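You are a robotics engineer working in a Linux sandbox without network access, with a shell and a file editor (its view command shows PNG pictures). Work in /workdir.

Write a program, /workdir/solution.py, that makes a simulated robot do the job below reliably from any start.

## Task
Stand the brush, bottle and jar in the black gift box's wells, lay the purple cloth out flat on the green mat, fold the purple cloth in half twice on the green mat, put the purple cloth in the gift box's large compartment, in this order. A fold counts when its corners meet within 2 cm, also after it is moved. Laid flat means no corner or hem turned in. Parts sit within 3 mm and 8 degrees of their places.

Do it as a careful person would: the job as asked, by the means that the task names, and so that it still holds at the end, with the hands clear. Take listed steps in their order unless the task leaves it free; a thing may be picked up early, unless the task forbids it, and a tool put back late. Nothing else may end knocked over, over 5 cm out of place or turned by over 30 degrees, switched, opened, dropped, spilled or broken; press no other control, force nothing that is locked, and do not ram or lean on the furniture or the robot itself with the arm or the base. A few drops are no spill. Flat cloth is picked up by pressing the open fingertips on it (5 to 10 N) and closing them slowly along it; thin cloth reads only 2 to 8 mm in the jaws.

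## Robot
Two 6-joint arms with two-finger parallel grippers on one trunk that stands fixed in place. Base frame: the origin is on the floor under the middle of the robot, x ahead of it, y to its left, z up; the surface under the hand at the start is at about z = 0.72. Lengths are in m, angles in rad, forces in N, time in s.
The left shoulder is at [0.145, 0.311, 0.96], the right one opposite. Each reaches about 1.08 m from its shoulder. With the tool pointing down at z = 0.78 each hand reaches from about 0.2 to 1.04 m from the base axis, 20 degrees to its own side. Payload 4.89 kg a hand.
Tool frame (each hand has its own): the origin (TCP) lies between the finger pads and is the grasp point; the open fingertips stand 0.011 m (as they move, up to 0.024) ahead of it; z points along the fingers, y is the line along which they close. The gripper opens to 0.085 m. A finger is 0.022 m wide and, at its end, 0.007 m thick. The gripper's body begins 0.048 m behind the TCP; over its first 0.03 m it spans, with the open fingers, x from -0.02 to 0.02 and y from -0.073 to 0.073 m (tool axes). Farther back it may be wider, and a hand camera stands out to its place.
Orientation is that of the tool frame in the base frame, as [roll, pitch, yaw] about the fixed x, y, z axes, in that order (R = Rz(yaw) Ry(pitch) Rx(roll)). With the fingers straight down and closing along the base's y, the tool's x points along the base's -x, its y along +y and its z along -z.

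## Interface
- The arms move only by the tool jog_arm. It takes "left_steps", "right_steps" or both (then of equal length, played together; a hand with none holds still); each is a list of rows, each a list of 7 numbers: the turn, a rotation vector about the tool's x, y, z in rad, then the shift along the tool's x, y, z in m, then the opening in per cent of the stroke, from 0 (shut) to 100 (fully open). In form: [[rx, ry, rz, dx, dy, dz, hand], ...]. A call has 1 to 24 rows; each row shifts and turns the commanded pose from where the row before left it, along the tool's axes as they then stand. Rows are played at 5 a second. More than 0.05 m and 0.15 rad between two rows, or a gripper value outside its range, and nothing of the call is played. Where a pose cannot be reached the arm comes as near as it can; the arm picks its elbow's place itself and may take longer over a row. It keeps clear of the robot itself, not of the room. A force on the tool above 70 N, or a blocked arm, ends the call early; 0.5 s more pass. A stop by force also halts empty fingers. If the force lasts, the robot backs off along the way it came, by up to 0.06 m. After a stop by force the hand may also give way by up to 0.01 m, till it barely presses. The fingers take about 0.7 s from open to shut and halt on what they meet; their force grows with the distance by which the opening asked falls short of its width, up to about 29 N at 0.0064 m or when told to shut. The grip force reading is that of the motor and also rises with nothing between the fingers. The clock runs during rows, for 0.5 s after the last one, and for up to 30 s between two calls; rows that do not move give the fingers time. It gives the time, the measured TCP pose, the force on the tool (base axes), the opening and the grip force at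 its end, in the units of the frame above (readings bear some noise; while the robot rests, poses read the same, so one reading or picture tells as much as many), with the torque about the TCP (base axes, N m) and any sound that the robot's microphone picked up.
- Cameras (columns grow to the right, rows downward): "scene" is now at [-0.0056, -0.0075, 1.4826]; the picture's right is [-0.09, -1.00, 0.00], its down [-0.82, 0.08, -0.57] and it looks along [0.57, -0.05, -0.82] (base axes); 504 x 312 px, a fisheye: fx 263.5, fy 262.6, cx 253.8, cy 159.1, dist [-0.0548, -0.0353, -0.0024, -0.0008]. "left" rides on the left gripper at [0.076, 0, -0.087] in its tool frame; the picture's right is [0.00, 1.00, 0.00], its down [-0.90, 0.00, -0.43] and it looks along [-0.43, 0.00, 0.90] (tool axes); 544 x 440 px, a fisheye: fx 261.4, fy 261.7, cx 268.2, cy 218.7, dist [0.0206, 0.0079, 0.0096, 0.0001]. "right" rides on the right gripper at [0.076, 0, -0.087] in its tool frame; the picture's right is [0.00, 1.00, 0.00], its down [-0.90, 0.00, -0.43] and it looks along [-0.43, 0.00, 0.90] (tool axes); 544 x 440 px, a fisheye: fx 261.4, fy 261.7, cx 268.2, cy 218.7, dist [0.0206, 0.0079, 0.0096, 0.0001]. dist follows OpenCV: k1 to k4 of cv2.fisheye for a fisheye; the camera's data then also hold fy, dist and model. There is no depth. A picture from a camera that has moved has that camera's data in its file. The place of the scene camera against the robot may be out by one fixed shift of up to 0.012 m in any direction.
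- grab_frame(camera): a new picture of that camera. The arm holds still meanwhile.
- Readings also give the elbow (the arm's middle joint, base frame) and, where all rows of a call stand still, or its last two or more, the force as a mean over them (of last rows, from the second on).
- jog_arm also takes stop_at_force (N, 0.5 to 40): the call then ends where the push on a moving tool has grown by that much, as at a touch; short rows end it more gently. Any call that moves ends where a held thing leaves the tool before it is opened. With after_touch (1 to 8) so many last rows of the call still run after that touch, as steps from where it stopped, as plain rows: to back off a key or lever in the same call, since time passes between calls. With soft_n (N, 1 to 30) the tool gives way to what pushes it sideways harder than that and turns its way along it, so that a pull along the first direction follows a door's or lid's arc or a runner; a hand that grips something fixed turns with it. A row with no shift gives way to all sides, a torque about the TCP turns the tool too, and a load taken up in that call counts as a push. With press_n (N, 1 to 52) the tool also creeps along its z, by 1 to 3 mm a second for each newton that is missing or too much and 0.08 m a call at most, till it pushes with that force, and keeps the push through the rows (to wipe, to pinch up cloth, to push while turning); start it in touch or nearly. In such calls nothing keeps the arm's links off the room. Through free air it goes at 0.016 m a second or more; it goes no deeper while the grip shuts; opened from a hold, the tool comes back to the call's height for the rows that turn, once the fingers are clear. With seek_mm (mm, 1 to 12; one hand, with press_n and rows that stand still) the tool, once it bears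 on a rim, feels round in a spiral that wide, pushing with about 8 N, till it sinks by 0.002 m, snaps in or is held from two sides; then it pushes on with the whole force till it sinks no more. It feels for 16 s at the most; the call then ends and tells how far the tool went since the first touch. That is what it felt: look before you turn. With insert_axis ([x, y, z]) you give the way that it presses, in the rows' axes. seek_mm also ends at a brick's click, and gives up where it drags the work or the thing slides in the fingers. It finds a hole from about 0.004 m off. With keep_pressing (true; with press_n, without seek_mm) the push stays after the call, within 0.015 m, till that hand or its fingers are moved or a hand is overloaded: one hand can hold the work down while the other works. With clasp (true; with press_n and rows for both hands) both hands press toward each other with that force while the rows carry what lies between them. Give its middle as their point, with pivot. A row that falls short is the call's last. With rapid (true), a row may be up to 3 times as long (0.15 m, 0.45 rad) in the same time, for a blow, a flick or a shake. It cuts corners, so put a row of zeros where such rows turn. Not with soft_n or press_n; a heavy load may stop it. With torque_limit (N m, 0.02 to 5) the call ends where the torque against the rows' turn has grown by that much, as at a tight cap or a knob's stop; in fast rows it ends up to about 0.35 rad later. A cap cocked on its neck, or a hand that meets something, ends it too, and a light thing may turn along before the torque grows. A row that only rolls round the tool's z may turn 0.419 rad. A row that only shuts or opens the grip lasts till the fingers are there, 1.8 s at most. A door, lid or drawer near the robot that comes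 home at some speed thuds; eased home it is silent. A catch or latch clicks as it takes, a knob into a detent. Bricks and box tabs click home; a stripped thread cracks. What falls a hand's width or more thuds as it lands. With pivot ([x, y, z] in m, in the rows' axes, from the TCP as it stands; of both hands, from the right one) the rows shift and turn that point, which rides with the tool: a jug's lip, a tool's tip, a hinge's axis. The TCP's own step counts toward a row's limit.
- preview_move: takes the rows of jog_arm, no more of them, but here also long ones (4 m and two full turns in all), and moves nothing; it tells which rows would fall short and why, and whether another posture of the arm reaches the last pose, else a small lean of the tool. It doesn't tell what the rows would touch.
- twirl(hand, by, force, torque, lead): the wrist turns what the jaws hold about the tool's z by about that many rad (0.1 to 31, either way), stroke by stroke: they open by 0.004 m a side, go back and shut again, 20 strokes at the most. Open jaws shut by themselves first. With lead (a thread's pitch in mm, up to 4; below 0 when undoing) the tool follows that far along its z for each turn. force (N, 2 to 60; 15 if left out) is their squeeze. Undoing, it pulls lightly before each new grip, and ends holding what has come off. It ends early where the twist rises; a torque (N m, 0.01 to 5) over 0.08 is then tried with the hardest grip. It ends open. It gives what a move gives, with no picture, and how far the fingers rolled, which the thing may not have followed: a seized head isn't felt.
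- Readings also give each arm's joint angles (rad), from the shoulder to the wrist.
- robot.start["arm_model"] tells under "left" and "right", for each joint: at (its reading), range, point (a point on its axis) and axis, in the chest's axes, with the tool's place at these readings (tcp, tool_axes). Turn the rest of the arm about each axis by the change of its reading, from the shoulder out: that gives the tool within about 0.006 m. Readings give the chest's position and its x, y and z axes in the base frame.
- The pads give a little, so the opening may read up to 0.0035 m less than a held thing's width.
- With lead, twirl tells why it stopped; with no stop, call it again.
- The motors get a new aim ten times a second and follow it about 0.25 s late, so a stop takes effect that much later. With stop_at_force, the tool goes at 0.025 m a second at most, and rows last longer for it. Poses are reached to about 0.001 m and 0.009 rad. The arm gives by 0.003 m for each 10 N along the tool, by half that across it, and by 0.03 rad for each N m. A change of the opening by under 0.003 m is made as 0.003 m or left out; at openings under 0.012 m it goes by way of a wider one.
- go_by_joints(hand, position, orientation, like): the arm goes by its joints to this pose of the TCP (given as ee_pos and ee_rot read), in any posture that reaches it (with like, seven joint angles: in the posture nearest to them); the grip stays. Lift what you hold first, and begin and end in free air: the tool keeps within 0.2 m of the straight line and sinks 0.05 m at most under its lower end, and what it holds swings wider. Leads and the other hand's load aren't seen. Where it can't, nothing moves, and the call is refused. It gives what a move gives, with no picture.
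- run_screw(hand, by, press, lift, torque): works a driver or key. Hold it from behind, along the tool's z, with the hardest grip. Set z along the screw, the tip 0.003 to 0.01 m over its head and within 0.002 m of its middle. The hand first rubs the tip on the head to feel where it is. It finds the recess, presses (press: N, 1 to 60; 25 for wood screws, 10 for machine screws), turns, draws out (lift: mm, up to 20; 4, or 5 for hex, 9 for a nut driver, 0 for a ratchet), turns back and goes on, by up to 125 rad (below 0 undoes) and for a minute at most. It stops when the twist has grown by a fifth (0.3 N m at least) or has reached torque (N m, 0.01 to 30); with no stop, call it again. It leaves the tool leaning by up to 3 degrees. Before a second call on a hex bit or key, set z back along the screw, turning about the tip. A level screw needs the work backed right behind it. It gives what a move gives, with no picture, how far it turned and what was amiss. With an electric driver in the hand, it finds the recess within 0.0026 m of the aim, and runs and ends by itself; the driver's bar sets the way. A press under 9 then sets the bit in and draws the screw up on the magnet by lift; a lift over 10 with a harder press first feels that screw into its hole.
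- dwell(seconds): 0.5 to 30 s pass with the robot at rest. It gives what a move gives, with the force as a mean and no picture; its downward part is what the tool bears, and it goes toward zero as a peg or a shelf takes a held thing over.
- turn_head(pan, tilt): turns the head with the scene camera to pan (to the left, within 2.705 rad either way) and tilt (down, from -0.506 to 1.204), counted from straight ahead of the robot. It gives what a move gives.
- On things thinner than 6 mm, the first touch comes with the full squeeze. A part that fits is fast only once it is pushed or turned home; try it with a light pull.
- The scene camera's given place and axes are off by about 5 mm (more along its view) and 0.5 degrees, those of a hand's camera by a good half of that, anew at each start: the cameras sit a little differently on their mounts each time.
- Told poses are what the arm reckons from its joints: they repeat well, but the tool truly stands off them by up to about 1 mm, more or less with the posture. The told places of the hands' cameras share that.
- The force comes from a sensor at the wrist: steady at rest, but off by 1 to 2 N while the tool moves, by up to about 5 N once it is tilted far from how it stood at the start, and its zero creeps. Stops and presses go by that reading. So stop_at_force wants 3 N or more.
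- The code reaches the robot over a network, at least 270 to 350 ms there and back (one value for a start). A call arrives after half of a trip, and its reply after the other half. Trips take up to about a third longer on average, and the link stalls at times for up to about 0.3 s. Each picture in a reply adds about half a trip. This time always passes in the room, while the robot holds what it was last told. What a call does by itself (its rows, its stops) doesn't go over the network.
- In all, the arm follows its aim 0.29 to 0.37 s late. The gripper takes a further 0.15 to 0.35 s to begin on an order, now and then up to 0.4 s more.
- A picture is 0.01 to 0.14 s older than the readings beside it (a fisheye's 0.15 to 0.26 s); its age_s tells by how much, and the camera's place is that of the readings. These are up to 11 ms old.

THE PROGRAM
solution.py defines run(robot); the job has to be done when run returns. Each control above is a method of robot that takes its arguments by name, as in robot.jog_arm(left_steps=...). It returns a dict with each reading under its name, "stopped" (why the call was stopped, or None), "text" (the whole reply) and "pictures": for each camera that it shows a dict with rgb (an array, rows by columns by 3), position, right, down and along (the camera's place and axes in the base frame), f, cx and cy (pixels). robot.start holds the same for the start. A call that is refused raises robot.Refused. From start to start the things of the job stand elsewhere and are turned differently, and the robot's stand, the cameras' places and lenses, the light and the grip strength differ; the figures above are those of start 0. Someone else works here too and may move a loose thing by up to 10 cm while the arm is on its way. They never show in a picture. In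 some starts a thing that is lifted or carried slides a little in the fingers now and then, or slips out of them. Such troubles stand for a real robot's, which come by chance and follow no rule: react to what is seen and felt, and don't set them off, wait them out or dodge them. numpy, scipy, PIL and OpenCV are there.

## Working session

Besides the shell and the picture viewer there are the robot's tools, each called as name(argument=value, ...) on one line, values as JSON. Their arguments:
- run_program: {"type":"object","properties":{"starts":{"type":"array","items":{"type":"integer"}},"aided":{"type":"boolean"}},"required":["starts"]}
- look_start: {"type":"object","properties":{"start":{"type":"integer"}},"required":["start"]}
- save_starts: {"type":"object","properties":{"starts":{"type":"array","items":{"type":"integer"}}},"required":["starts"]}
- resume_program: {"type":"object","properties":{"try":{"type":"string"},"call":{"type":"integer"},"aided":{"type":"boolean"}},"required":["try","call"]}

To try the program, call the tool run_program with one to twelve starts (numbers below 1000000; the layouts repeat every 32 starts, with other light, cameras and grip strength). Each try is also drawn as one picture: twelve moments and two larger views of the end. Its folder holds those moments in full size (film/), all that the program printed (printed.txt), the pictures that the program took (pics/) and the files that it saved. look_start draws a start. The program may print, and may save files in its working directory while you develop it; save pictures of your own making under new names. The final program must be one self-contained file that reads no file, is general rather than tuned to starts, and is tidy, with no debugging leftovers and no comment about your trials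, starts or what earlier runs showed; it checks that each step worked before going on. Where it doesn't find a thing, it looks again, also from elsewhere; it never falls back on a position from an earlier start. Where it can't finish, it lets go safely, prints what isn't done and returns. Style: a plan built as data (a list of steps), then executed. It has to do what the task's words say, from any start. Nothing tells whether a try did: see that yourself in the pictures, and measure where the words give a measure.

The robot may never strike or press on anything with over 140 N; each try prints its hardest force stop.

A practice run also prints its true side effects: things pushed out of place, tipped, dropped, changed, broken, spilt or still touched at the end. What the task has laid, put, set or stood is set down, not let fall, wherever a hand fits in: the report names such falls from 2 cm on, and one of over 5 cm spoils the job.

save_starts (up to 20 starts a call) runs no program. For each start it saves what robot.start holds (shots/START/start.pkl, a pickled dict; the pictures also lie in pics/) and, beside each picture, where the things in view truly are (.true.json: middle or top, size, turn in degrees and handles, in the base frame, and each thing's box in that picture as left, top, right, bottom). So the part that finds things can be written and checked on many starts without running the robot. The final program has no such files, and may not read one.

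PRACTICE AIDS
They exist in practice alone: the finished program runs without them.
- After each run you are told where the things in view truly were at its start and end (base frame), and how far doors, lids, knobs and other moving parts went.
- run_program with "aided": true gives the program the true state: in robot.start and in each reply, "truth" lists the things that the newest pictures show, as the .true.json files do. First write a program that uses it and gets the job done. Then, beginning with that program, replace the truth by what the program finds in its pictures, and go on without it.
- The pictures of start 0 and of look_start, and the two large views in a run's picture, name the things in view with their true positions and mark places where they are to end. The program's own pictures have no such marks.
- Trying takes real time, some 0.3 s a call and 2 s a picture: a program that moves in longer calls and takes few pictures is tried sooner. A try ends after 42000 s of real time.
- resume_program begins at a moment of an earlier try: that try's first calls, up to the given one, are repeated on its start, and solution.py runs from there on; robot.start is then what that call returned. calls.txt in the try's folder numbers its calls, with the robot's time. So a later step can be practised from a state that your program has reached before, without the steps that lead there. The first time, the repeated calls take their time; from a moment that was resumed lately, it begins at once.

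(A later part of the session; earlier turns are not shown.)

```bash
cd /workdir && cat dev/room.py t/mock.py t/sub.py
```

```text
# ---------------------------------------------------------------- the workplace

def free_from(obstacles, middle, way, half):
    """How far the obstacles keep from an oblong round `middle`, with its first side along `way`."""
    return (np.abs((obstacles[:, :2] - middle) @ np.transpose([way, leftward(way)])) - half).max(1).min()


class Workplace:
    """What is known of the table, and the ways of looking at it."""

    HIGH = TABLE + 0.38      # over everything on and beside the table
    LOW = TABLE + 0.14       # over everything on the box's board
    HANDY = 0.55             # how far ahead of the robot both hands work best
    TABLE_END = 0.745        # from the mat's middle, past the box; tall furniture stands beyond

    def __init__(self, robot):
        self.arms = Arms(robot)
        self.mat = self.box = self.board = self.box_hand = None
        self.parts, self.filled = {}, set()
        self.dice = np.random.default_rng(0)

    def spot(self, out, along):
        """The place so far out from the mat's middle, and so far along toward the box."""
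        return self.mat + out * self.out + along * self.to_box

    def parking(self, hand):
        """Where a hand waits: high up before its shoulder, and well aside of the mat."""
        aside = self.arms.shoulder[hand][1]
        if self.box_hand:
            aside = max(aside, self.spot(self.middle, 0.5 if hand == self.box_hand else -0.45)[1], key=lambda y: y * aside)
        return pose((0.5, aside), self.HIGH + 0.08)

    def route(self, hand, q, aside):
        """A way to q over everything on the table; it rises and sinks so far `aside`, toward the arm's own side."""
        arms, now = self.arms, self.arms.pose(hand)
        z = max(q[2], self.HIGH if length(now[:2] - q[:2]) > 0.33 or now[2] > self.HIGH else self.LOW)
        if not aside:
            return [arms.drawn_in(hand, arms.raised(hand, z)), arms.drawn_in(hand, shifted(q, z=z - q[2])), q]
        side = np.array([0.0, np.copysign(aside, arms.shoulder[hand][1])])
        ends = [shifted(each, z=max(self.LOW - each[2], 0.0)) for each in (now, q)]
        first, last = (shifted(each, side * (each[2] < self.HIGH)) for each in ends)
        over = [arms.drawn_in(hand, shifted(each, z=max(z - each[2], 0.0))) for each in (first, last)]
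        return [ends[0], first, *over, last, ends[1], q]

    def bring(self, poses, grip=None, staying=()):
        """Take hands to their poses, clear of each other; park any other that is not `staying`."""
        arms = self.arms
        parkers = {hand: self.parking(hand) for hand in HANDS if hand not in poses and hand not in staying
                   and length(arms.pose(hand) - self.parking(hand)) > 0.03}
        if parkers and poses and arms.least_gap({hand: self.route(hand, q, 0.0) for hand, q in {**poses, **parkers}.items()}) < 0.03:
            self.bring(parkers, staying=HANDS)
            parkers = {}
        if poses or parkers:
            options = []
            for aside in (0.0, 0.12, 0.22):
                routes = {hand: self.route(hand, q, aside) for hand, q in {**poses, **parkers}.items()}
                options.append((min(arms.least_gap(routes), 0.025) - 0.04 * aside, routes))
                if options[0][0] > 0.02:
                    break
            arms.move(max(options, key=lambda each: each[0])[1], None if grip is None else dict.fromkeys(poses, grip), rest=2)

    def park(self):
        """Take both hands out of the way; one after the other where they hinder each other."""
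        arms = self.arms
        try:
            return self.bring({})
        except Stuck:
            pass
        for aside in (0.22, 0.0, 0.12):
            for hand in sorted(HANDS, key=lambda hand: arms.place(hand)[0]):
                with contextlib.suppress(Trouble):
                    arms.move({hand: self.route(hand, self.parking(hand), aside)})

    def crowding(self, hand, q):
        """How deep the arm would come into the room beside the table, or into the other arm's, with the hand at q."""
        points = self.arms.links(hand, q)
        beyond = (points[:, :2] - self.mat) @ self.to_box - self.TABLE_END + 0.08
        return max(0.0, np.minimum(beyond, self.HIGH - points[:, 2]).max(), 0.38 - length(q[:2] - self.arms.shoulder[OTHER[hand]][:2]))

    def handiest(self, xy):
        """The hand that works at xy with the least strain."""
        def strain(hand):
            q = pose(xy, TABLE + 0.05)
            return self.arms.stretch(hand, q) + 1.5 * self.crowding(hand, self.arms.within_reach(hand, q))
        return min(HANDS, key=strain)

    def views_of(self, hand, xy, z, turns):
        """Pictures with the hand above xy and its wrist turned several ways."""
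        arms = self.arms
        ahead = arms.azimuth(hand, xy)
        turns = sorted(turns, reverse=bool(arms.pose(hand)[3] > ahead))
        views = []
        for turn in turns:
            self.bring({hand: pose(xy, z, ahead + turn)}, arms.grip[hand] if arms.squeeze(hand) > 3 else STROKE)
            views.append(arms.look(hand))
        return views

    def head_views(self, pans=(0.45, -0.45, 0.0), tilt=0.92):
        self.park()
        views = []
        for pan in pans:
            self.arms.call("turn_head", pan=pan, tilt=tilt)
            views.append(self.arms.look("scene"))
        return views

    def survey(self, attempt):
        """Find the mat, the box and its board with the head's camera."""
        views = self.head_views(np.array([0.45, -0.45, 0.0]) * (1 + 0.5 * attempt), 0.92 + 0.15 * (-1) ** attempt * attempt)
        corners = mat_corners(views)
        if corners is None:
            raise Trouble("the green mat is not in sight")
        self.mat = corners.mean(0)
        score, self.box = max((box_roughly(view, self.mat, 0.6) for view in views), key=lambda found: found[0])
        if score < 0.5:
            raise Trouble("the gift box is not in sight")
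        self.board = board_edge(views, self.box.place)
        ways = [unit(side) for side in corners - np.roll(corners, 1, 0)]
        self.to_box = max(ways, key=lambda way: way @ (self.box.place[:2] - self.mat))
        self.out = max(leftward(self.to_box), -leftward(self.to_box), key=lambda way: way[0])
        self.left = leftward(self.out)
        self.box_hand = "left" if self.to_box @ self.left > 0 else "right"
        self.middle = self.HANDY - self.mat @ self.out
        DBG.log("mat", self.mat, "out", self.out, "box", score, self.box.place)  # dbg

    def calibrate(self, attempt):
        """Measure how each hand's camera sits on its mount, and its colour cast, from views of the mat."""
        arms = self.arms
        for hand in HANDS:
            offset = self.mat - arms.shoulder[hand][:2]
            centre = self.mat - unit(offset) * np.clip(length(offset) - 0.65, -0.06, 0.12)
            arms.mount[hand], arms.tinge[hand], views = np.zeros(6), (0.0, 0.0), []
            for turn, aside, height in ((-2.0, 0.07, 0.28), (0.0, -0.07, 0.28), (2.0, 0.07, 0.28), (2.2, -0.05, 0.14),
                                        (0.7, 0.06, 0.14), (-0.7, -0.06, 0.14), (-2.2, 0.0, 0.14)):
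                xy = centre + aside * leftward(unit(offset))
                views += self.views_of(hand, xy, TABLE + height + 0.01 * attempt, [turn])
            error = mount_error(views, centre)
            DBG.log("mount", hand, error * 1000)  # dbg
            if length(error[:3]) > 0.016 or length(error[3:]) > 0.035:
                raise Trouble(f"the {hand} camera's views of the mat do not agree")
            arms.mount[hand], arms.tinge[hand] = error, colour_cast(views)
            DBG.log("tinge", np.round(arms.tinge[hand], 2))  # dbg

    def spot_box(self, hand, attempt):
        """Roughly where the box has gone, as seen from high above it or else by the head."""
        score, box = box_roughly(self.views_of(hand, self.box.place[:2], self.HIGH, [1.5 * (attempt % 2)])[0], self.box.place, 0.15)
        if score < 0.5 or attempt > 1:
            score, box = max((box_roughly(view, self.box.place, 0.2) for view in self.head_views()), key=lambda found: found[0])
        DBG.log("spot box", score, box.place)  # dbg
        return box if score > 0.5 else self.box

    def find_box(self, hand):
        """Measure where the box stands now, looking wider for it if it has gone from its place."""
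        guess = self.box
        for attempt in range(4):
            views = self.views_of(hand, guess((0.09, 0.0, 0.0))[:2], self.LOW + 0.01, (-1.57, 0.0, 1.57))
            box, share = box_nearby(views, guess, self.filled)
            DBG.box(box, share)  # dbg
            if share > 0.55 and length(box.place - guess.place) < 0.03:
                for part in PARTS:
                    if part.well in self.filled:
                        self.parts[part.name] = box * self.box.inverse() * self.parts[part.name]
                self.box = box
                return views
            guess = box if share > 0.55 else self.spot_box(hand, attempt)
        raise Trouble("the gift box could not be measured")

    def find_part(self, part):
        """Find roughly where a part is, with ever wider looks."""
        known = self.parts.get(part.name)
        centre = self.box.place[:2] if known is None else known.place[:2]
        away = unit(centre - self.arms.shoulder[self.handiest(centre)][:2])
        for xy in (centre, centre + 0.15 * away, (centre + self.mat) / 2, centre - 0.15 * away):
            views = self.views_of(self.handiest(xy), xy, self.HIGH - 0.03, (-2.0, 0.0, 2.0))
            for each in PARTS:
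                if each is part or each.name not in self.parts:
                    frame, overlap = spot_part(each, views, xy, 0.42)
                    DBG.part("spot", each, frame, overlap)  # dbg
                    if overlap > 0.45:
                        self.parts[each.name] = frame
                    elif each is part:
                        self.parts.pop(part.name, None)
            if part.name in self.parts:
                return
        raise Trouble(f"the {part.name} is not in sight")

    def measure_part(self, part, hand):
        """Measure a part from close by; False if it is not near where it was last seen."""
        for _ in range(3):
            xy = self.parts[part.name](UP * part.height / 2)[:2]
            views = self.views_of(hand, xy, self.LOW, (-1.57, 0.0, 1.57))
            frame, overlap = spot_part(part, views, xy, 0.14)
            if overlap > 0.45:
                frame, overlap = part_closely(part, views, frame, (1.5, 0.8))
            DBG.part("measure", part, frame, overlap)  # dbg
            if overlap <= 0.45:
                return False
            self.parts[part.name] = frame
            if length(frame(UP * part.height / 2)[:2] - xy) < 0.025 and overlap > 0.58:
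                return True
        return False

    def floor(self, xy):
        """How far above the table the fingertips would come to bear at xy."""
        inside = (np.abs(self.box.inverse()(at_height(xy, TABLE))[:2]) < BOX[:2] / 2).all()
        return self.box(COMPARTMENT)[2] - TABLE if inside else 0.0

    def obstacles(self, but=None):
        """Points on the box, the parts and the board; for work on a part, without that part and the board."""
        rim = oblong(BOX[:2] - BOX_WALL, 0.004)[0]
        clouds = [self.box(at_height(rim, z)) for z in (BOX[2], BOX[2] - 0.012)] + [self.board] * (but is None)
        for part in PARTS:
            if part is not but and part.name in self.parts:
                points = np.vstack([piece.points for piece in part.pieces])
                if not part.round:
                    points = at_height(oblong((part.width, 0.1), 0.005)[0], part.height)
                clouds.append(self.parts[part.name](points))
        return np.vstack(clouds)

    def within_mat(self, points):
        """How far the points keep within the mat's edges."""
        return (MAT / 2 - np.abs((points - self.mat) @ np.transpose([self.out, self.to_box]))).min()
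"""dry run of the cloth steps on a kinematic stand-in (no physics)"""
import sys, os, pickle, json, glob
import numpy as np
sys.path.insert(0,'/workdir/t')
os.makedirs('/tmp/mock_start4',exist_ok=True); os.chdir('/tmp/mock_start4')
src=open('/workdir/solution.py').read(); exec(compile(src,'solution.py','exec'),globals())
def truth_of(s):
    T={}
    for f in glob.glob(f'/workdir/shots/{s}/pics/*.true.json'):
        j=json.load(open(f))
        for t in (j if isinstance(j,list) else j['things']): T[t['name']]=t
    return T
class Mock:
    class Refused(Exception): pass
    def __init__(s,n):
        s.start=pickle.load(open(f'/workdir/shots/{n}/start.pkl','rb')); s.r={k:v for k,v in s.start.items() if k!='pictures'}; s.worst=(9,); s.lean=0; s.short=0
    def reply(s,**k): return dict(s.r,text='',**k)
    def frame(s,h): return Frame(s.r[h+'_ee_pos'],Rotation.from_euler('xyz',s.r[h+'_ee_rot']).as_matrix())
    def jog_arm(s,**k):
        stopped=None; hands=[h for h in HANDS if h+'_steps' in k]
        for i in range(len(k[hands[0]+'_steps'])):
            for h in hands:
                row=np.array(k[h+'_steps'][i]); m=3 if k.get('rapid') else 1
                if length(row[:3])>0.15*m and not (length(row[:2])<1e-6 and abs(row[2])<0.419) or length(row[3:6])>0.05*m or not -1e-9<=row[6]<=100+1e-9: raise s.Refused(str(row))
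                old=s.frame(h); f=old*Frame(row[3:6],turned(row[:3])); op=row[6]*0.00085
                if 'stop_at_force' in k and (f(UP*fingertip(op))[2]<TABLE+0.001 or f.place[2]>0.95 and i>2): stopped='touch'
                s.r[h+'_ee_pos']=f.place; s.r[h+'_ee_rot']=Rotation.from_matrix(f.axes).as_euler('xyz')
                s.r[h+'_opening']=max(op,0.007); s.r[h+'_grasp_force']=20*(op==0)
                dy=wrap(pose_of(f)[3]-pose_of(old)[3]-s.arms.posture(h,pose_of(f))[0]+s.arms.posture(h,pose_of(old))[0])
                j=list(s.r[h+'_joint angles']); j[6]+=dy*(1 if h=='left' else -1); s.r[h+'_joint angles']=j
                if os.environ.get('X') and (length(pose_of(f)[4:])>0.8 or s.arms.stretch(h,pose_of(f))>0.012): print(h,pose_of(f).round(2),round(s.arms.stretch(h,pose_of(f)),3),[x.name for x in traceback.extract_stack()[-8:-3]])
                s.lean=max(s.lean,length(pose_of(f)[4:])); s.short=max(s.short,s.arms.stretch(h,pose_of(f)))
            a=s.arms.apart({h:pose_of(s.frame(h)) for h in HANDS}); s.worst=min(s.worst,(round(a,3),traceback.extract_stack()[-5].name,traceback.extract_stack()[-6].name))
            if a<0 and os.environ.get('W'): print(round(a,3),traceback.extract_stack()[-5].name,traceback.extract_stack()[-6].name,[pose_of(s.frame(h)).round(2).tolist() for h in HANDS])
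            s.r['t']+=0.2
            if stopped: break
        s.r['t']+=1
        return s.reply(stopped=stopped)
    def grab_frame(s,camera): return s.reply(pictures=s.start['pictures'],stopped=None)
    def turn_head(s,**k): return s.reply(stopped=None)
def poly(c,pts,room): 
    P=np.array([c+room.out*a+room.left*b for a,b in pts]); return Outline(np.vstack([np.linspace(a,b,40,endpoint=False) for a,b in zip(P,np.roll(P,-1,0))]),False)
def setup(n):
    T=truth_of(n); r=Mock(n); room=Workplace(r); r.arms=room.arms; b=T['black gift box']; DBG.arms=room.arms; DBG.truth=T
    room.box=Frame(np.array(b['centre'])-UP*0.015,turned(UP*np.radians(b['yaw']))); room.mat=np.array(T['green mat']['top'][:2])
    room.to_box=max([heading(np.radians(T['green mat']['yaw'])+k*np.pi/2) for k in range(4)],key=lambda w:w@(room.box.place[:2]-room.mat))
    room.out=max(leftward(room.to_box),-leftward(room.to_box),key=lambda w:w[0]); room.left=leftward(room.out)
    room.box_hand='left' if room.to_box@room.left>0 else 'right'; room.middle=0.55-room.mat@room.out
    return T,r,room
if __name__=='__main__':
  for n in map(int,sys.argv[1:]):
    T,r,room=setup(n); H=Pincher(room); S=Spreader(H); F=Folder(H); V['cap']=1e9; t0=time.time()
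    for p in PARTS: room.parts[p.name]=Fitter(room).seat(p)
    h=SIDE/2; sq=[(h,h),(-h,h),(-h,-h),(h,-h)]; sg=1 if room.box_hand=='left' else -1
    script=[lambda xy:poly(np.array(T['purple cloth']['centre'][:2]),[(0.1,0),(0,0.06),(-0.07,0),(0,-0.08)],room)]*2+[
      lambda xy:poly(xy,[(0,-0.3*sg),(0.06,-0.05*sg),(0,0.03*sg),(-0.06,-0.05*sg)],room),
      lambda xy:poly(xy,[(-0.06,0),(0.14,-0.19),(0.14,0.19)],room),
      lambda xy:poly(xy,[(h,0.1),(-h,0.1),(-h,-0.1),(h,-0.1)],room),
      lambda xy:poly(xy,[(0.1,h),(-0.13,h),(-0.13,-h),(0.1,-h)],room),
      ] if os.environ.get('FULL') else [lambda xy:poly(S.work_spot(),sq,room)]*2
    def rect(xy,lead,a,b):
        P=np.array([xy+lead*a*i+leftward(lead)*b*j for i,j in ((1,1),(-1,1),(-1,-1),(1,-1))]); return Outline(np.vstack([np.linspace(p,q,40,endpoint=False) for p,q in zip(P,np.roll(P,-1,0))]),False)
    def cloth_outline(views,near,*a,**k):
        xy=np.array(near[:2])
        if len(F.folds)==2: return rect(xy,F.folds[1],h/2,h/2)
        if len(F.folds)==1: return rect(xy,F.folds[0],h/2,h)
        return script.pop(0)(xy) if script else poly(xy,sq,room)
    marks=[]
    def log(*a):
        if a[0]=='TROUBLE': print('   ',n,a[1],[f.name for f in traceback.extract_tb(a[1].__traceback__)])
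        elif os.environ.get('L') and isinstance(a[0],str) and a[0].strip() in ('laying','slide','iron','take fold','stowing','stow hand','pat'):
            with np.printoptions(precision=2,suppress=True): print(*a)
    DBG.log=log
    def mark(t): marks.append('%s %.3f %.2f'%(t,r.worst[0],r.lean)); r.worst=(9,); r.lean=0
    st=Pincher.still_there; Pincher.still_there=lambda s,*a: st(s,*a) or True; room.find_box=lambda h:None; hr=F.hem_reaches; F.hem_reaches=lambda h:(hr(h),[0.13])[1]
    try:
        V.update(variant(n)); V["cap"]=1e9; S.lay_flat(0); o=H.find(); mark('flat')
        for i in range(4): o.faults[:]=np.eye(4)[i]*0.01+0.005; S.iron(o); o=H.find()
        mark('iron'); F.fold_once(0); mark('f1'); F.fold_again(0); mark('f2'); F.stow(0); mark('stow'); res='ok'
    except Trouble as t: res=str(t)+str([f.name for f in traceback.extract_tb(t.__traceback__)])
    except IndexError: res='script ran out'
    Pincher.still_there=st
    print(n,res,len(script),'t',round(r.r['t']),' | '.join(marks),'short',round(r.short,3),'work',S.work_spot().round(2),'mat',room.mat.round(2),S.mat_spot().round(2),round(time.time()-t0))
def sub(path, old, new, count=1):
    s = open(path).read()
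    assert s.count(old) >= 1, (path, old)
    open(path, 'w').write(s.replace(old, new, count))
def between(path, first, last, new):
    """replace from the start of `first` up to (not including) `last`"""
    s = open(path).read(); i = s.index(first); j = len(s) if last is None else s.index(last, i + 1)
    open(path, 'w').write(s[:i] + new + s[j:])
```

```bash
cd /workdir && sed -n 1,60p dev/things.py && cat dev/parts.py
```

```text
# ---------------------------------------------------------------- seeing the mat

MAT = np.array([0.42, 0.44])     # its depth, and its width toward the gift box
MAT_GREEN = np.array([-0.6, -0.26])


def greenness(view):
    red, blue, _ = view.tints()
    return np.minimum(-red - 0.2, -blue - 0.06)


def mat_corners(views):
    """The mat's corners as the views show them together, or None."""
    chart = Chart((0.6, 0.0), 0.9, 0.004)
    green = np.any([view.shows(chart.points) & (view.sample(greenness(view), chart.points) > 0) for view in views], 0)
    for outline, area in chart.patches(ndimage.binary_opening(ndimage.binary_closing(green), iterations=3))[:1]:
        corners = rectangle_round(outline)
        sides = np.linalg.norm(corners - np.roll(corners, 1, 0), axis=1)
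        if area > 0.11 and 0.37 < sides.min() and sides.max() < 0.5:
            return corners
    return None


def colour_cast(views):
    """By how much a camera's red and blue are off, as told by the mat's green in its views."""
    samples = [np.stack(view.tints()[:2], -1)[ndimage.binary_erosion(greenness(view) > 0, iterations=2)] for view in views]
    return tuple(np.clip(np.median(np.vstack(samples + [MAT_GREEN]), 0) - MAT_GREEN, -0.15, 0.15).tolist())


def mount_error(views, centre):
    """How a hand's camera sits off its told place: what makes the mat's lines fall together in its views."""
    points = Chart(centre, 0.2, 0.002).points
    on_mat = np.array([view.shows(points) & ndimage.binary_erosion(
        ndimage.binary_closing(view.sample(greenness(view), points) > 0, iterations=2), iterations=5) for view in views])
    used = on_mat & (on_mat.sum(0) > 1)
    error = np.zeros(6)
    for blur in (0.005, 0.002, 0.001):
        lines = []
        for view in views:
            light, width = view.tints()[2], blur * view.focal[0] / (view.place[2] - TABLE)
            ridges = cv2.morphologyEx(light, cv2.MORPH_TOPHAT, np.ones((5, 5), np.uint8))
            lines.append(cv2.GaussianBlur(ridges, (0, 0), width))

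        def misfit(x):
            layers = np.array([view.remounted(x).sample(image, points) for view, image in zip(views, lines)])
            layers /= (layers * used).sum((1, 2), keepdims=True) / (used.sum((1, 2), keepdims=True) + 1e-9) + 1e-9
            spread = (layers - (layers * used).sum(0) / np.maximum(used.sum(0), 1))[used]
            return np.concatenate([spread, x[:3] / 0.002, x[3:] / 0.004])
        error = refine(misfit, error, np.repeat([0.15 * blur, 0.5 * blur], 3), 6)
    return error


# ---------------------------------------------------------------- seeing the gift box

# The box's frame lies under its middle; x runs toward the insert with the wells.
BOX = np.array([0.29, 0.2, 0.03])
BOARD = np.array([0.31, 0.34, 0.008])    # the box stands on a board
BOX_WALL, BOX_FLOOR, WELL_FLOOR, INSERT_TOP = 0.003, 0.004, 0.008, 0.016
COMPARTMENT = np.array([-0.045, 0.0, BOX_FLOOR])

# ---------------------------------------------------------------- standing the parts in their wells

# `held` is the hand's frame in the part's own; `pick` and `put` are the hand's poses at either end.
Carry = namedtuple("Carry", "cost hand held pick put opening")


class Fitter:
    """Stands the parts in the box's wells."""

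    def __init__(self, room):
        self.room, self.arms = room, room.arms
        self.whims = {}          # extra costs that vary the choice of grip from one attempt to the next
        self.doubted = None      # where a part was thought to be when it last seemed to have been moved
        self.carried = None

    def seat(self, part):
        return self.room.box * Frame(at_height(part.well, WELL_FLOOR), np.eye(3))

    def strain(self, hand, q, width, play, obstacles):
        """How awkward it is to come down to q with the fingers `play` wider than `width`; infinite where that cannot be done."""
        arms = self.arms
        if arms.stretch(hand, q) > -0.002 or arms.cramp(hand, q) > -0.002 or arms.twist(hand, q) > arms.ROLL - 0.15:
            return np.inf
        free = min(clearance(shifted(q, z=z), width + play, obstacles) for z in (0.0, 0.015, 0.035))
        if free < -0.001 or any(clearance(q, width + gap, obstacles) < -0.001 for gap in np.arange(-0.005, play, 0.008)):
            return np.inf
        return 60 * max(0.008 - free, 0) + 0.04 * arms.twist(hand, q) + 12 * self.room.crowding(hand, q)

    def grasps(self, part, frame, pitch):
        """The ways to grip the part with the fingers pitched so, each as (cost, hand's pose, its frame in the part's)."""
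        lying = frame.tilt() > 0.8
        aim = frame(UP * (min(0.028, part.height / 2) if lying else part.hold))
        if lying:
            depth, yaws = 0.005, bearing(frame.axes[:, 2]) + np.array([0, np.pi])
        else:
            depth = (part.hold - part.lowest - 0.011 * np.sin(abs(pitch))) / np.cos(pitch)
            yaws = np.arange(24) * np.pi / 12 if part.round else bearing(frame.axes[:, 1]) + np.array([0, np.pi])
        for yaw in yaws:
            slope = 0.0 if part.round else np.arcsin(-frame.axes[:2, 2] @ heading(yaw))
            upright = frame if part.round else Frame(frame.place, turned(UP * yaw) @ turned([0, -slope, 0]) @ turned(UP * np.pi / 2))
            square = frame_of(pose(aim, aim[2], yaw, heading(yaw) * (pitch + slope)))
            back = Frame(UP * (depth - fingertip(part.width)), np.eye(3))
            for roll in (0.0,) if part.round else (0.0, -0.12, 0.12, -0.24, 0.24):
                rolled = Frame(aim, turned(at_height(heading(yaw), 0) * roll) @ square.axes)
                yield 3 * abs(roll), pose_of(rolled * back), upright.inverse() * square * back

    def best_carry(self, part, goals, pitches):
        """The least awkward way to take the part to one of the goals (frames), or None."""
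        frame, obstacles, best = self.room.parts[part.name], self.room.obstacles(part), None
        for hand, pitch in itertools.product(HANDS, pitches):
            picks = []
            for cost, q, held in self.grasps(part, frame, pitch):
                q = self.arms.unwound(hand, q)
                cost += 1.5 * abs(pitch) + self.whims[hand] @ heading(q[3])
                picks += [(cost + extra + self.strain(hand, q, part.width, play, obstacles), q, held, part.width + play)
                          for extra, play in ((0.0, 0.02), (0.15, 0.008))]
            picks = sorted((each for each in picks if np.isfinite(each[0])), key=lambda each: each[0])
            for (cost, pick, held, opening), goal in itertools.product(picks[:1 if part.round and frame.tilt() < 0.8 else 4], goals):
                put = self.arms.unwound(hand, pose_of(goal * held))
                total = cost + self.strain(hand, put, part.width, 0.008, obstacles)
                if total < (np.inf if best is None else best.cost):
                    best = Carry(total, hand, held, pick, put, opening)
        return best

    def free_spot(self, part):
        """A place on the mat, clear of the things, that both hands come near."""
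        room = self.room
        spots = [room.spot(*offset) for offset in itertools.product(np.linspace(-0.15, 0.15, 7), repeat=2)]
        obstacles = room.obstacles(part)[:, :2]
        return min(spots, key=lambda xy: max(length(xy - self.arms.shoulder[hand][:2]) for hand in HANDS)
                   + 5 * max(0.0, 0.13 - np.linalg.norm(obstacles - xy, axis=1).min()))

    def plan(self, part):
        """The next carry, and whether it ends in the well; else it ends on the mat, upright where it can."""
        frame, spot = self.room.parts[part.name], self.free_spot(part)
        spins = [Frame((0, 0, 0), turned(UP * yaw)) for yaw in np.arange(24) * np.pi / 12]
        standing = [Frame(at_height(spot, TABLE), spin.axes) for spin in spins]
        gentle, near_spot = (0.0, -0.08, 0.08, -0.16, 0.16, -0.25, 0.25, -0.35, 0.35, -0.45), length(frame.place[:2] - spot) < 0.1
        if frame.tilt() < 0.8:
            carry = self.best_carry(part, [self.seat(part) * spin for spin in spins[::1 if part.round else 12]], gentle)
            home = carry is not None and (carry.cost < 1.6 or near_spot)
            carry = carry if home else self.best_carry(part, standing, gentle)
        else:
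            axes = turned(UP * (bearing(-self.room.to_box) - bearing(frame.axes[:, 2]))) @ frame.axes
            lying = Frame(at_height(spot, TABLE + part.width / 2) - axes[:, 2] * part.height / 2, axes)
            home, carry = False, near_spot and self.best_carry(part, standing, (-1.0, -1.1)) or self.best_carry(part, [lying], gentle)
        if carry is None:
            self.draw_clear(part)
            raise Trouble(f"there was no room to grip the {part.name}")
        return carry, home

    def draw_clear(self, part):
        """Press the fingertips on a part, and draw it a little way from what hems it in."""
        room, arms, frame = self.room, self.arms, self.room.parts[part.name]
        points, obstacles = frame(np.vstack([piece.points for piece in part.pieces])), room.obstacles(part)
        middle, body = frame(UP * part.height / 2)[:2], np.vstack([np.linspace(a, b, 8) for a, b in zip(points, points[::-1])])[:, :2]

        def freedom(way):
            gaps = [np.linalg.norm(obstacles[:, None, :2] - body - share * way, axis=2).min() for share in (0.3, 0.6, 1.0)]
            return np.mean(gaps) + 0.1 * way @ unit(room.mat - middle)
        way, hand = max(ring(0.03, 16), key=freedom), room.handiest(middle)
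        q = arms.unwound(hand, pose(middle, points[:, 2].max() + fingertip(0.012), bearing(leftward(way))), np.pi)
        q = arms.within_reach(hand, q)
        q = shifted(q, -q[4:] * fingertip(0.012))
        DBG.log("draw clear", way, q)  # dbg
        room.bring({hand: shifted(q, z=0.06)}, 0.012)
        arms.go(hand, shifted(q, z=0.012), rest=1)
        arms.go(hand, shifted(q, z=-0.012), step=0.004, stop_at_force=3)
        arms.go(hand, shifted(arms.pose(hand), way), step=0.004, press_n=4)
        arms.go(hand, shifted(arms.pose(hand), z=0.05))
        room.parts[part.name] = Frame(frame.place + at_height(way, 0), frame.axes)

    def still_there(self, part, hand):
        """Whether one more picture shows the part where it was measured, or it was measured there twice."""
        known = self.room.parts[part.name]
        view = self.arms.look(hand)
        if not view.shows(known(UP * part.height)) or self.doubted is not None and length(self.doubted - known.place) < 0.003:
            return True
        frame, overlap = part_closely(part, [view], known, (1.5,))
        moved = view.cast(frame(UP * part.hold), TABLE) - view.cast(known(UP * part.hold), TABLE)
        DBG.log("still there", round(overlap, 2), moved * 1000)  # dbg
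        self.doubted = None if overlap > 0.4 and length(moved) < 0.004 else known.place
        return self.doubted is None

    def pick(self, part, carry):
        """Grip the part; returns the hand's frame in the part's own."""
        arms, hand = self.arms, carry.hand
        self.room.bring({hand: shifted(carry.pick, z=0.075)}, STROKE)
        if not self.still_there(part, hand):
            raise Trouble(f"the {part.name} has been moved")
        arms.go(hand, shifted(carry.pick, z=0.045), grip=carry.opening, rest=1)
        if not arms.go(hand, carry.pick, step=0.006, stop_at_force=4):
            arms.go(hand, carry.pick, rest=1)
        DBG.log("down", (arms.place(hand) - carry.pick[:3]) * 1000, arms.readings[hand + "_force"])  # dbg
        if arms.place(hand)[2] - carry.pick[2] > 0.004:
            raise Trouble(f"the fingers met something on the way to the {part.name}")
        error = frame_of(carry.pick).inverse() * arms.frame(hand)
        arms.play({hand: [(arms.pose(hand), opening) for opening in (part.width + 0.004, part.width - 0.003, 0.0, 0.0)]})
        DBG.log("gripped", arms.opening(hand), arms.squeeze(hand), error.place * 1000)  # dbg
        self.carried = (part, carry)
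        if not self.holds(part, hand):
            raise Trouble(f"the fingers missed the {part.name}")
        return carry.held * Frame(error.place * (1, 0, 1), error.axes)

    def holds(self, part, hand):
        return part.width - 0.006 < self.arms.opening(hand) < part.width + 0.003 and self.arms.squeeze(hand) > 3

    def carry_over(self, part, carry):
        """Lift the part just over what lies on its way, and bring it above its goal."""
        arms, hand = self.arms, carry.hand
        obstacles = self.room.obstacles(part)
        way = np.linspace(arms.place(hand)[:2], carry.put[:2], 12)
        near = np.linalg.norm(obstacles[:, None, :2] - way, axis=2).min(1) < 0.09
        z = obstacles[near, 2].max(initial=TABLE + 0.01) + 0.016 + length(carry.held.place)
        arms.go(hand, shifted(arms.pose(hand), z=0.015), step=0.008)
        arms.go(hand, arms.raised(hand, z), shifted(carry.put, z=max(z - carry.put[2], 0.02)), step=0.03, rest=2)
        if not self.holds(part, hand):
            raise Slip(f"the {part.name} slipped from the fingers")

    def lower(self, hand, put):
        """Lower the held part to `put`; True unless it comes to bear well above that."""
        arms = self.arms
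        arms.go(hand, shifted(put, z=0.018), step=0.012, rest=1)
        arms.go(hand, shifted(put, z=0.016), rest=1)
        arms.go(hand, shifted(put, z=-0.006), step=0.002, stop_at_force=4)
        DBG.log("lowered", (arms.place(hand) - put[:3]) * 1000, arms.readings[hand + "_force"])  # dbg
        return arms.place(hand)[2] - put[2] < 0.0035

    def let_go(self, part, hand):
        arms, self.carried = self.arms, None
        arms.set_grips({hand: max(part.width, arms.opening(hand)) + 0.008}, 4)
        arms.go(hand, shifted(arms.pose(hand), z=0.05), step=0.015)

    def put_down(self):
        """Set a part that is still held back where it was taken, and open the fingers."""
        if self.carried:
            part, carry = self.carried
            with contextlib.suppress(Trouble):
                if self.holds(part, carry.hand):
                    self.carry_over(part, carry._replace(put=carry.pick))
            with contextlib.suppress(Trouble):
                if self.arms.squeeze(carry.hand) > 3:
                    self.arms.go(carry.hand, shifted(self.arms.pose(carry.hand), z=-0.2), step=0.005, stop_at_force=4)
            self.let_go(part, carry.hand)

    def insert(self, part, carry, held):
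        """Lower the held part into its well and let go; True if it was felt to sink in."""
        room, arms, hand = self.room, self.arms, carry.hand
        spin = self.seat(part).inverse() * frame_of(carry.put) * carry.held.inverse()
        box, share = box_closely([arms.look(hand)], room.box, room.filled)
        DBG.log("box check", share, (box.place - room.box.place) * 1000)  # dbg
        if share < 0.5 or length(box(at_height(part.well, 0)) - room.box(at_height(part.well, 0))) > 0.0025:
            room.find_box(hand)
        put = arms.unwound(hand, pose_of(self.seat(part) * spin * held))
        if length(arms.place(hand)[:2] - put[:2]) > 0.01:
            room.bring({hand: shifted(put, z=0.03)})
        sunk = self.lower(hand, put)
        if not sunk:
            DBG.inhand("stuck", self, part, hand, held)  # dbg
            arms.play({hand: [(arms.pose(hand), 0.0)] * 3}, press_n=8, seek_mm=4, insert_axis=list(-arms.frame(hand).axes[2]))
            DBG.log("seek", (arms.place(hand) - put[:3]) * 1000, arms.readings["text"][:80], arms.readings["text"][-300:])  # dbg
            sunk = arms.place(hand)[2] - put[2] < 0.0035
        left_at = (arms.frame(hand) * held.inverse()).place
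        room.parts[part.name] = Frame(at_height(left_at[:2], self.seat(part).place[2]), (self.seat(part) * spin).axes)
        self.let_go(part, hand)
        return sunk

    def look_at(self, hand, frame):
        return self.room.views_of(hand, frame.place[:2], self.room.LOW + 0.005, (-1.57, 1.57))

    def seen_sunk(self, part, views, expected):
        """Whether the part is seen where it is expected, sunk in a well."""
        frame, overlap = part_closely(part, views, expected, sunk=INSERT_TOP - WELL_FLOOR)
        off = expected.inverse() * frame
        skew = 0.0 if part.round else abs(wrap(bearing(off.axes[:, 0]), np.pi))
        DBG.log("seated?", part.name, round(overlap, 2), off.place * 1000, round(np.degrees(skew), 1)); DBG.seat(part)  # dbg
        return overlap > 0.4 and length(off.place[:2]) < 0.004 and off.place[2] < 0.0035 and skew < 0.1

    def sits(self, part, hand):
        """Whether the part is seen in its well, with the box measured afresh."""
        room = self.room
        room.filled.add(part.well)
        room.find_box(hand)
        if self.seen_sunk(part, self.look_at(hand, self.seat(part)), self.seat(part)):
            room.parts[part.name] = self.seat(part)
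        else:
            room.filled.discard(part.well)
        return part.well in room.filled

    def stand(self, part, attempt):
        """Take the part to its well, by way of the mat if it lies on its side or is hard to get at."""
        room = self.room
        self.whims = {hand: room.dice.normal(size=2) * 0.1 * min(attempt, 3) for hand in HANDS}
        room.filled.discard(part.well)
        for _ in range(5):
            if part.name not in room.parts:
                room.find_part(part)
            looker = room.handiest(room.parts[part.name].place[:2])
            if not room.measure_part(part, looker):
                room.find_part(part)
                continue
            carry, home = self.plan(part)
            DBG.log("carry", part.name, home, round(carry.cost, 2), carry.hand, carry.pick, carry.put, carry.opening)  # dbg
            if home:
                if carry.hand != looker and not room.measure_part(part, carry.hand):
                    continue
                room.find_box(carry.hand)
                carry, home = self.plan(part)
            held = self.pick(part, carry)
            self.carry_over(part, carry)
            if home:
                sunk, left_at = self.insert(part, carry, held), room.parts[part.name]
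                if sunk and self.seen_sunk(part, self.look_at(carry.hand, left_at), left_at) or self.sits(part, carry.hand):
                    room.filled.add(part.well)
                    return
                raise Trouble(f"the {part.name} does not sit in its well")
            self.lower(carry.hand, carry.put)
            self.let_go(part, carry.hand)
            room.parts[part.name] = frame_of(carry.put) * carry.held.inverse()
        raise Trouble(f"the {part.name} could not be brought to its well")

    def review(self, attempt):
        """Look at each part in its well once more, and stand it there again if it has come out."""
        room = self.room
        hand = room.handiest(self.seat(PARTS[0]).place[:2])
        views = room.find_box(hand)
        for part in PARTS:
            if not self.seen_sunk(part, views, self.seat(part)) and not self.sits(part, hand):
                self.stand(part, attempt)
```

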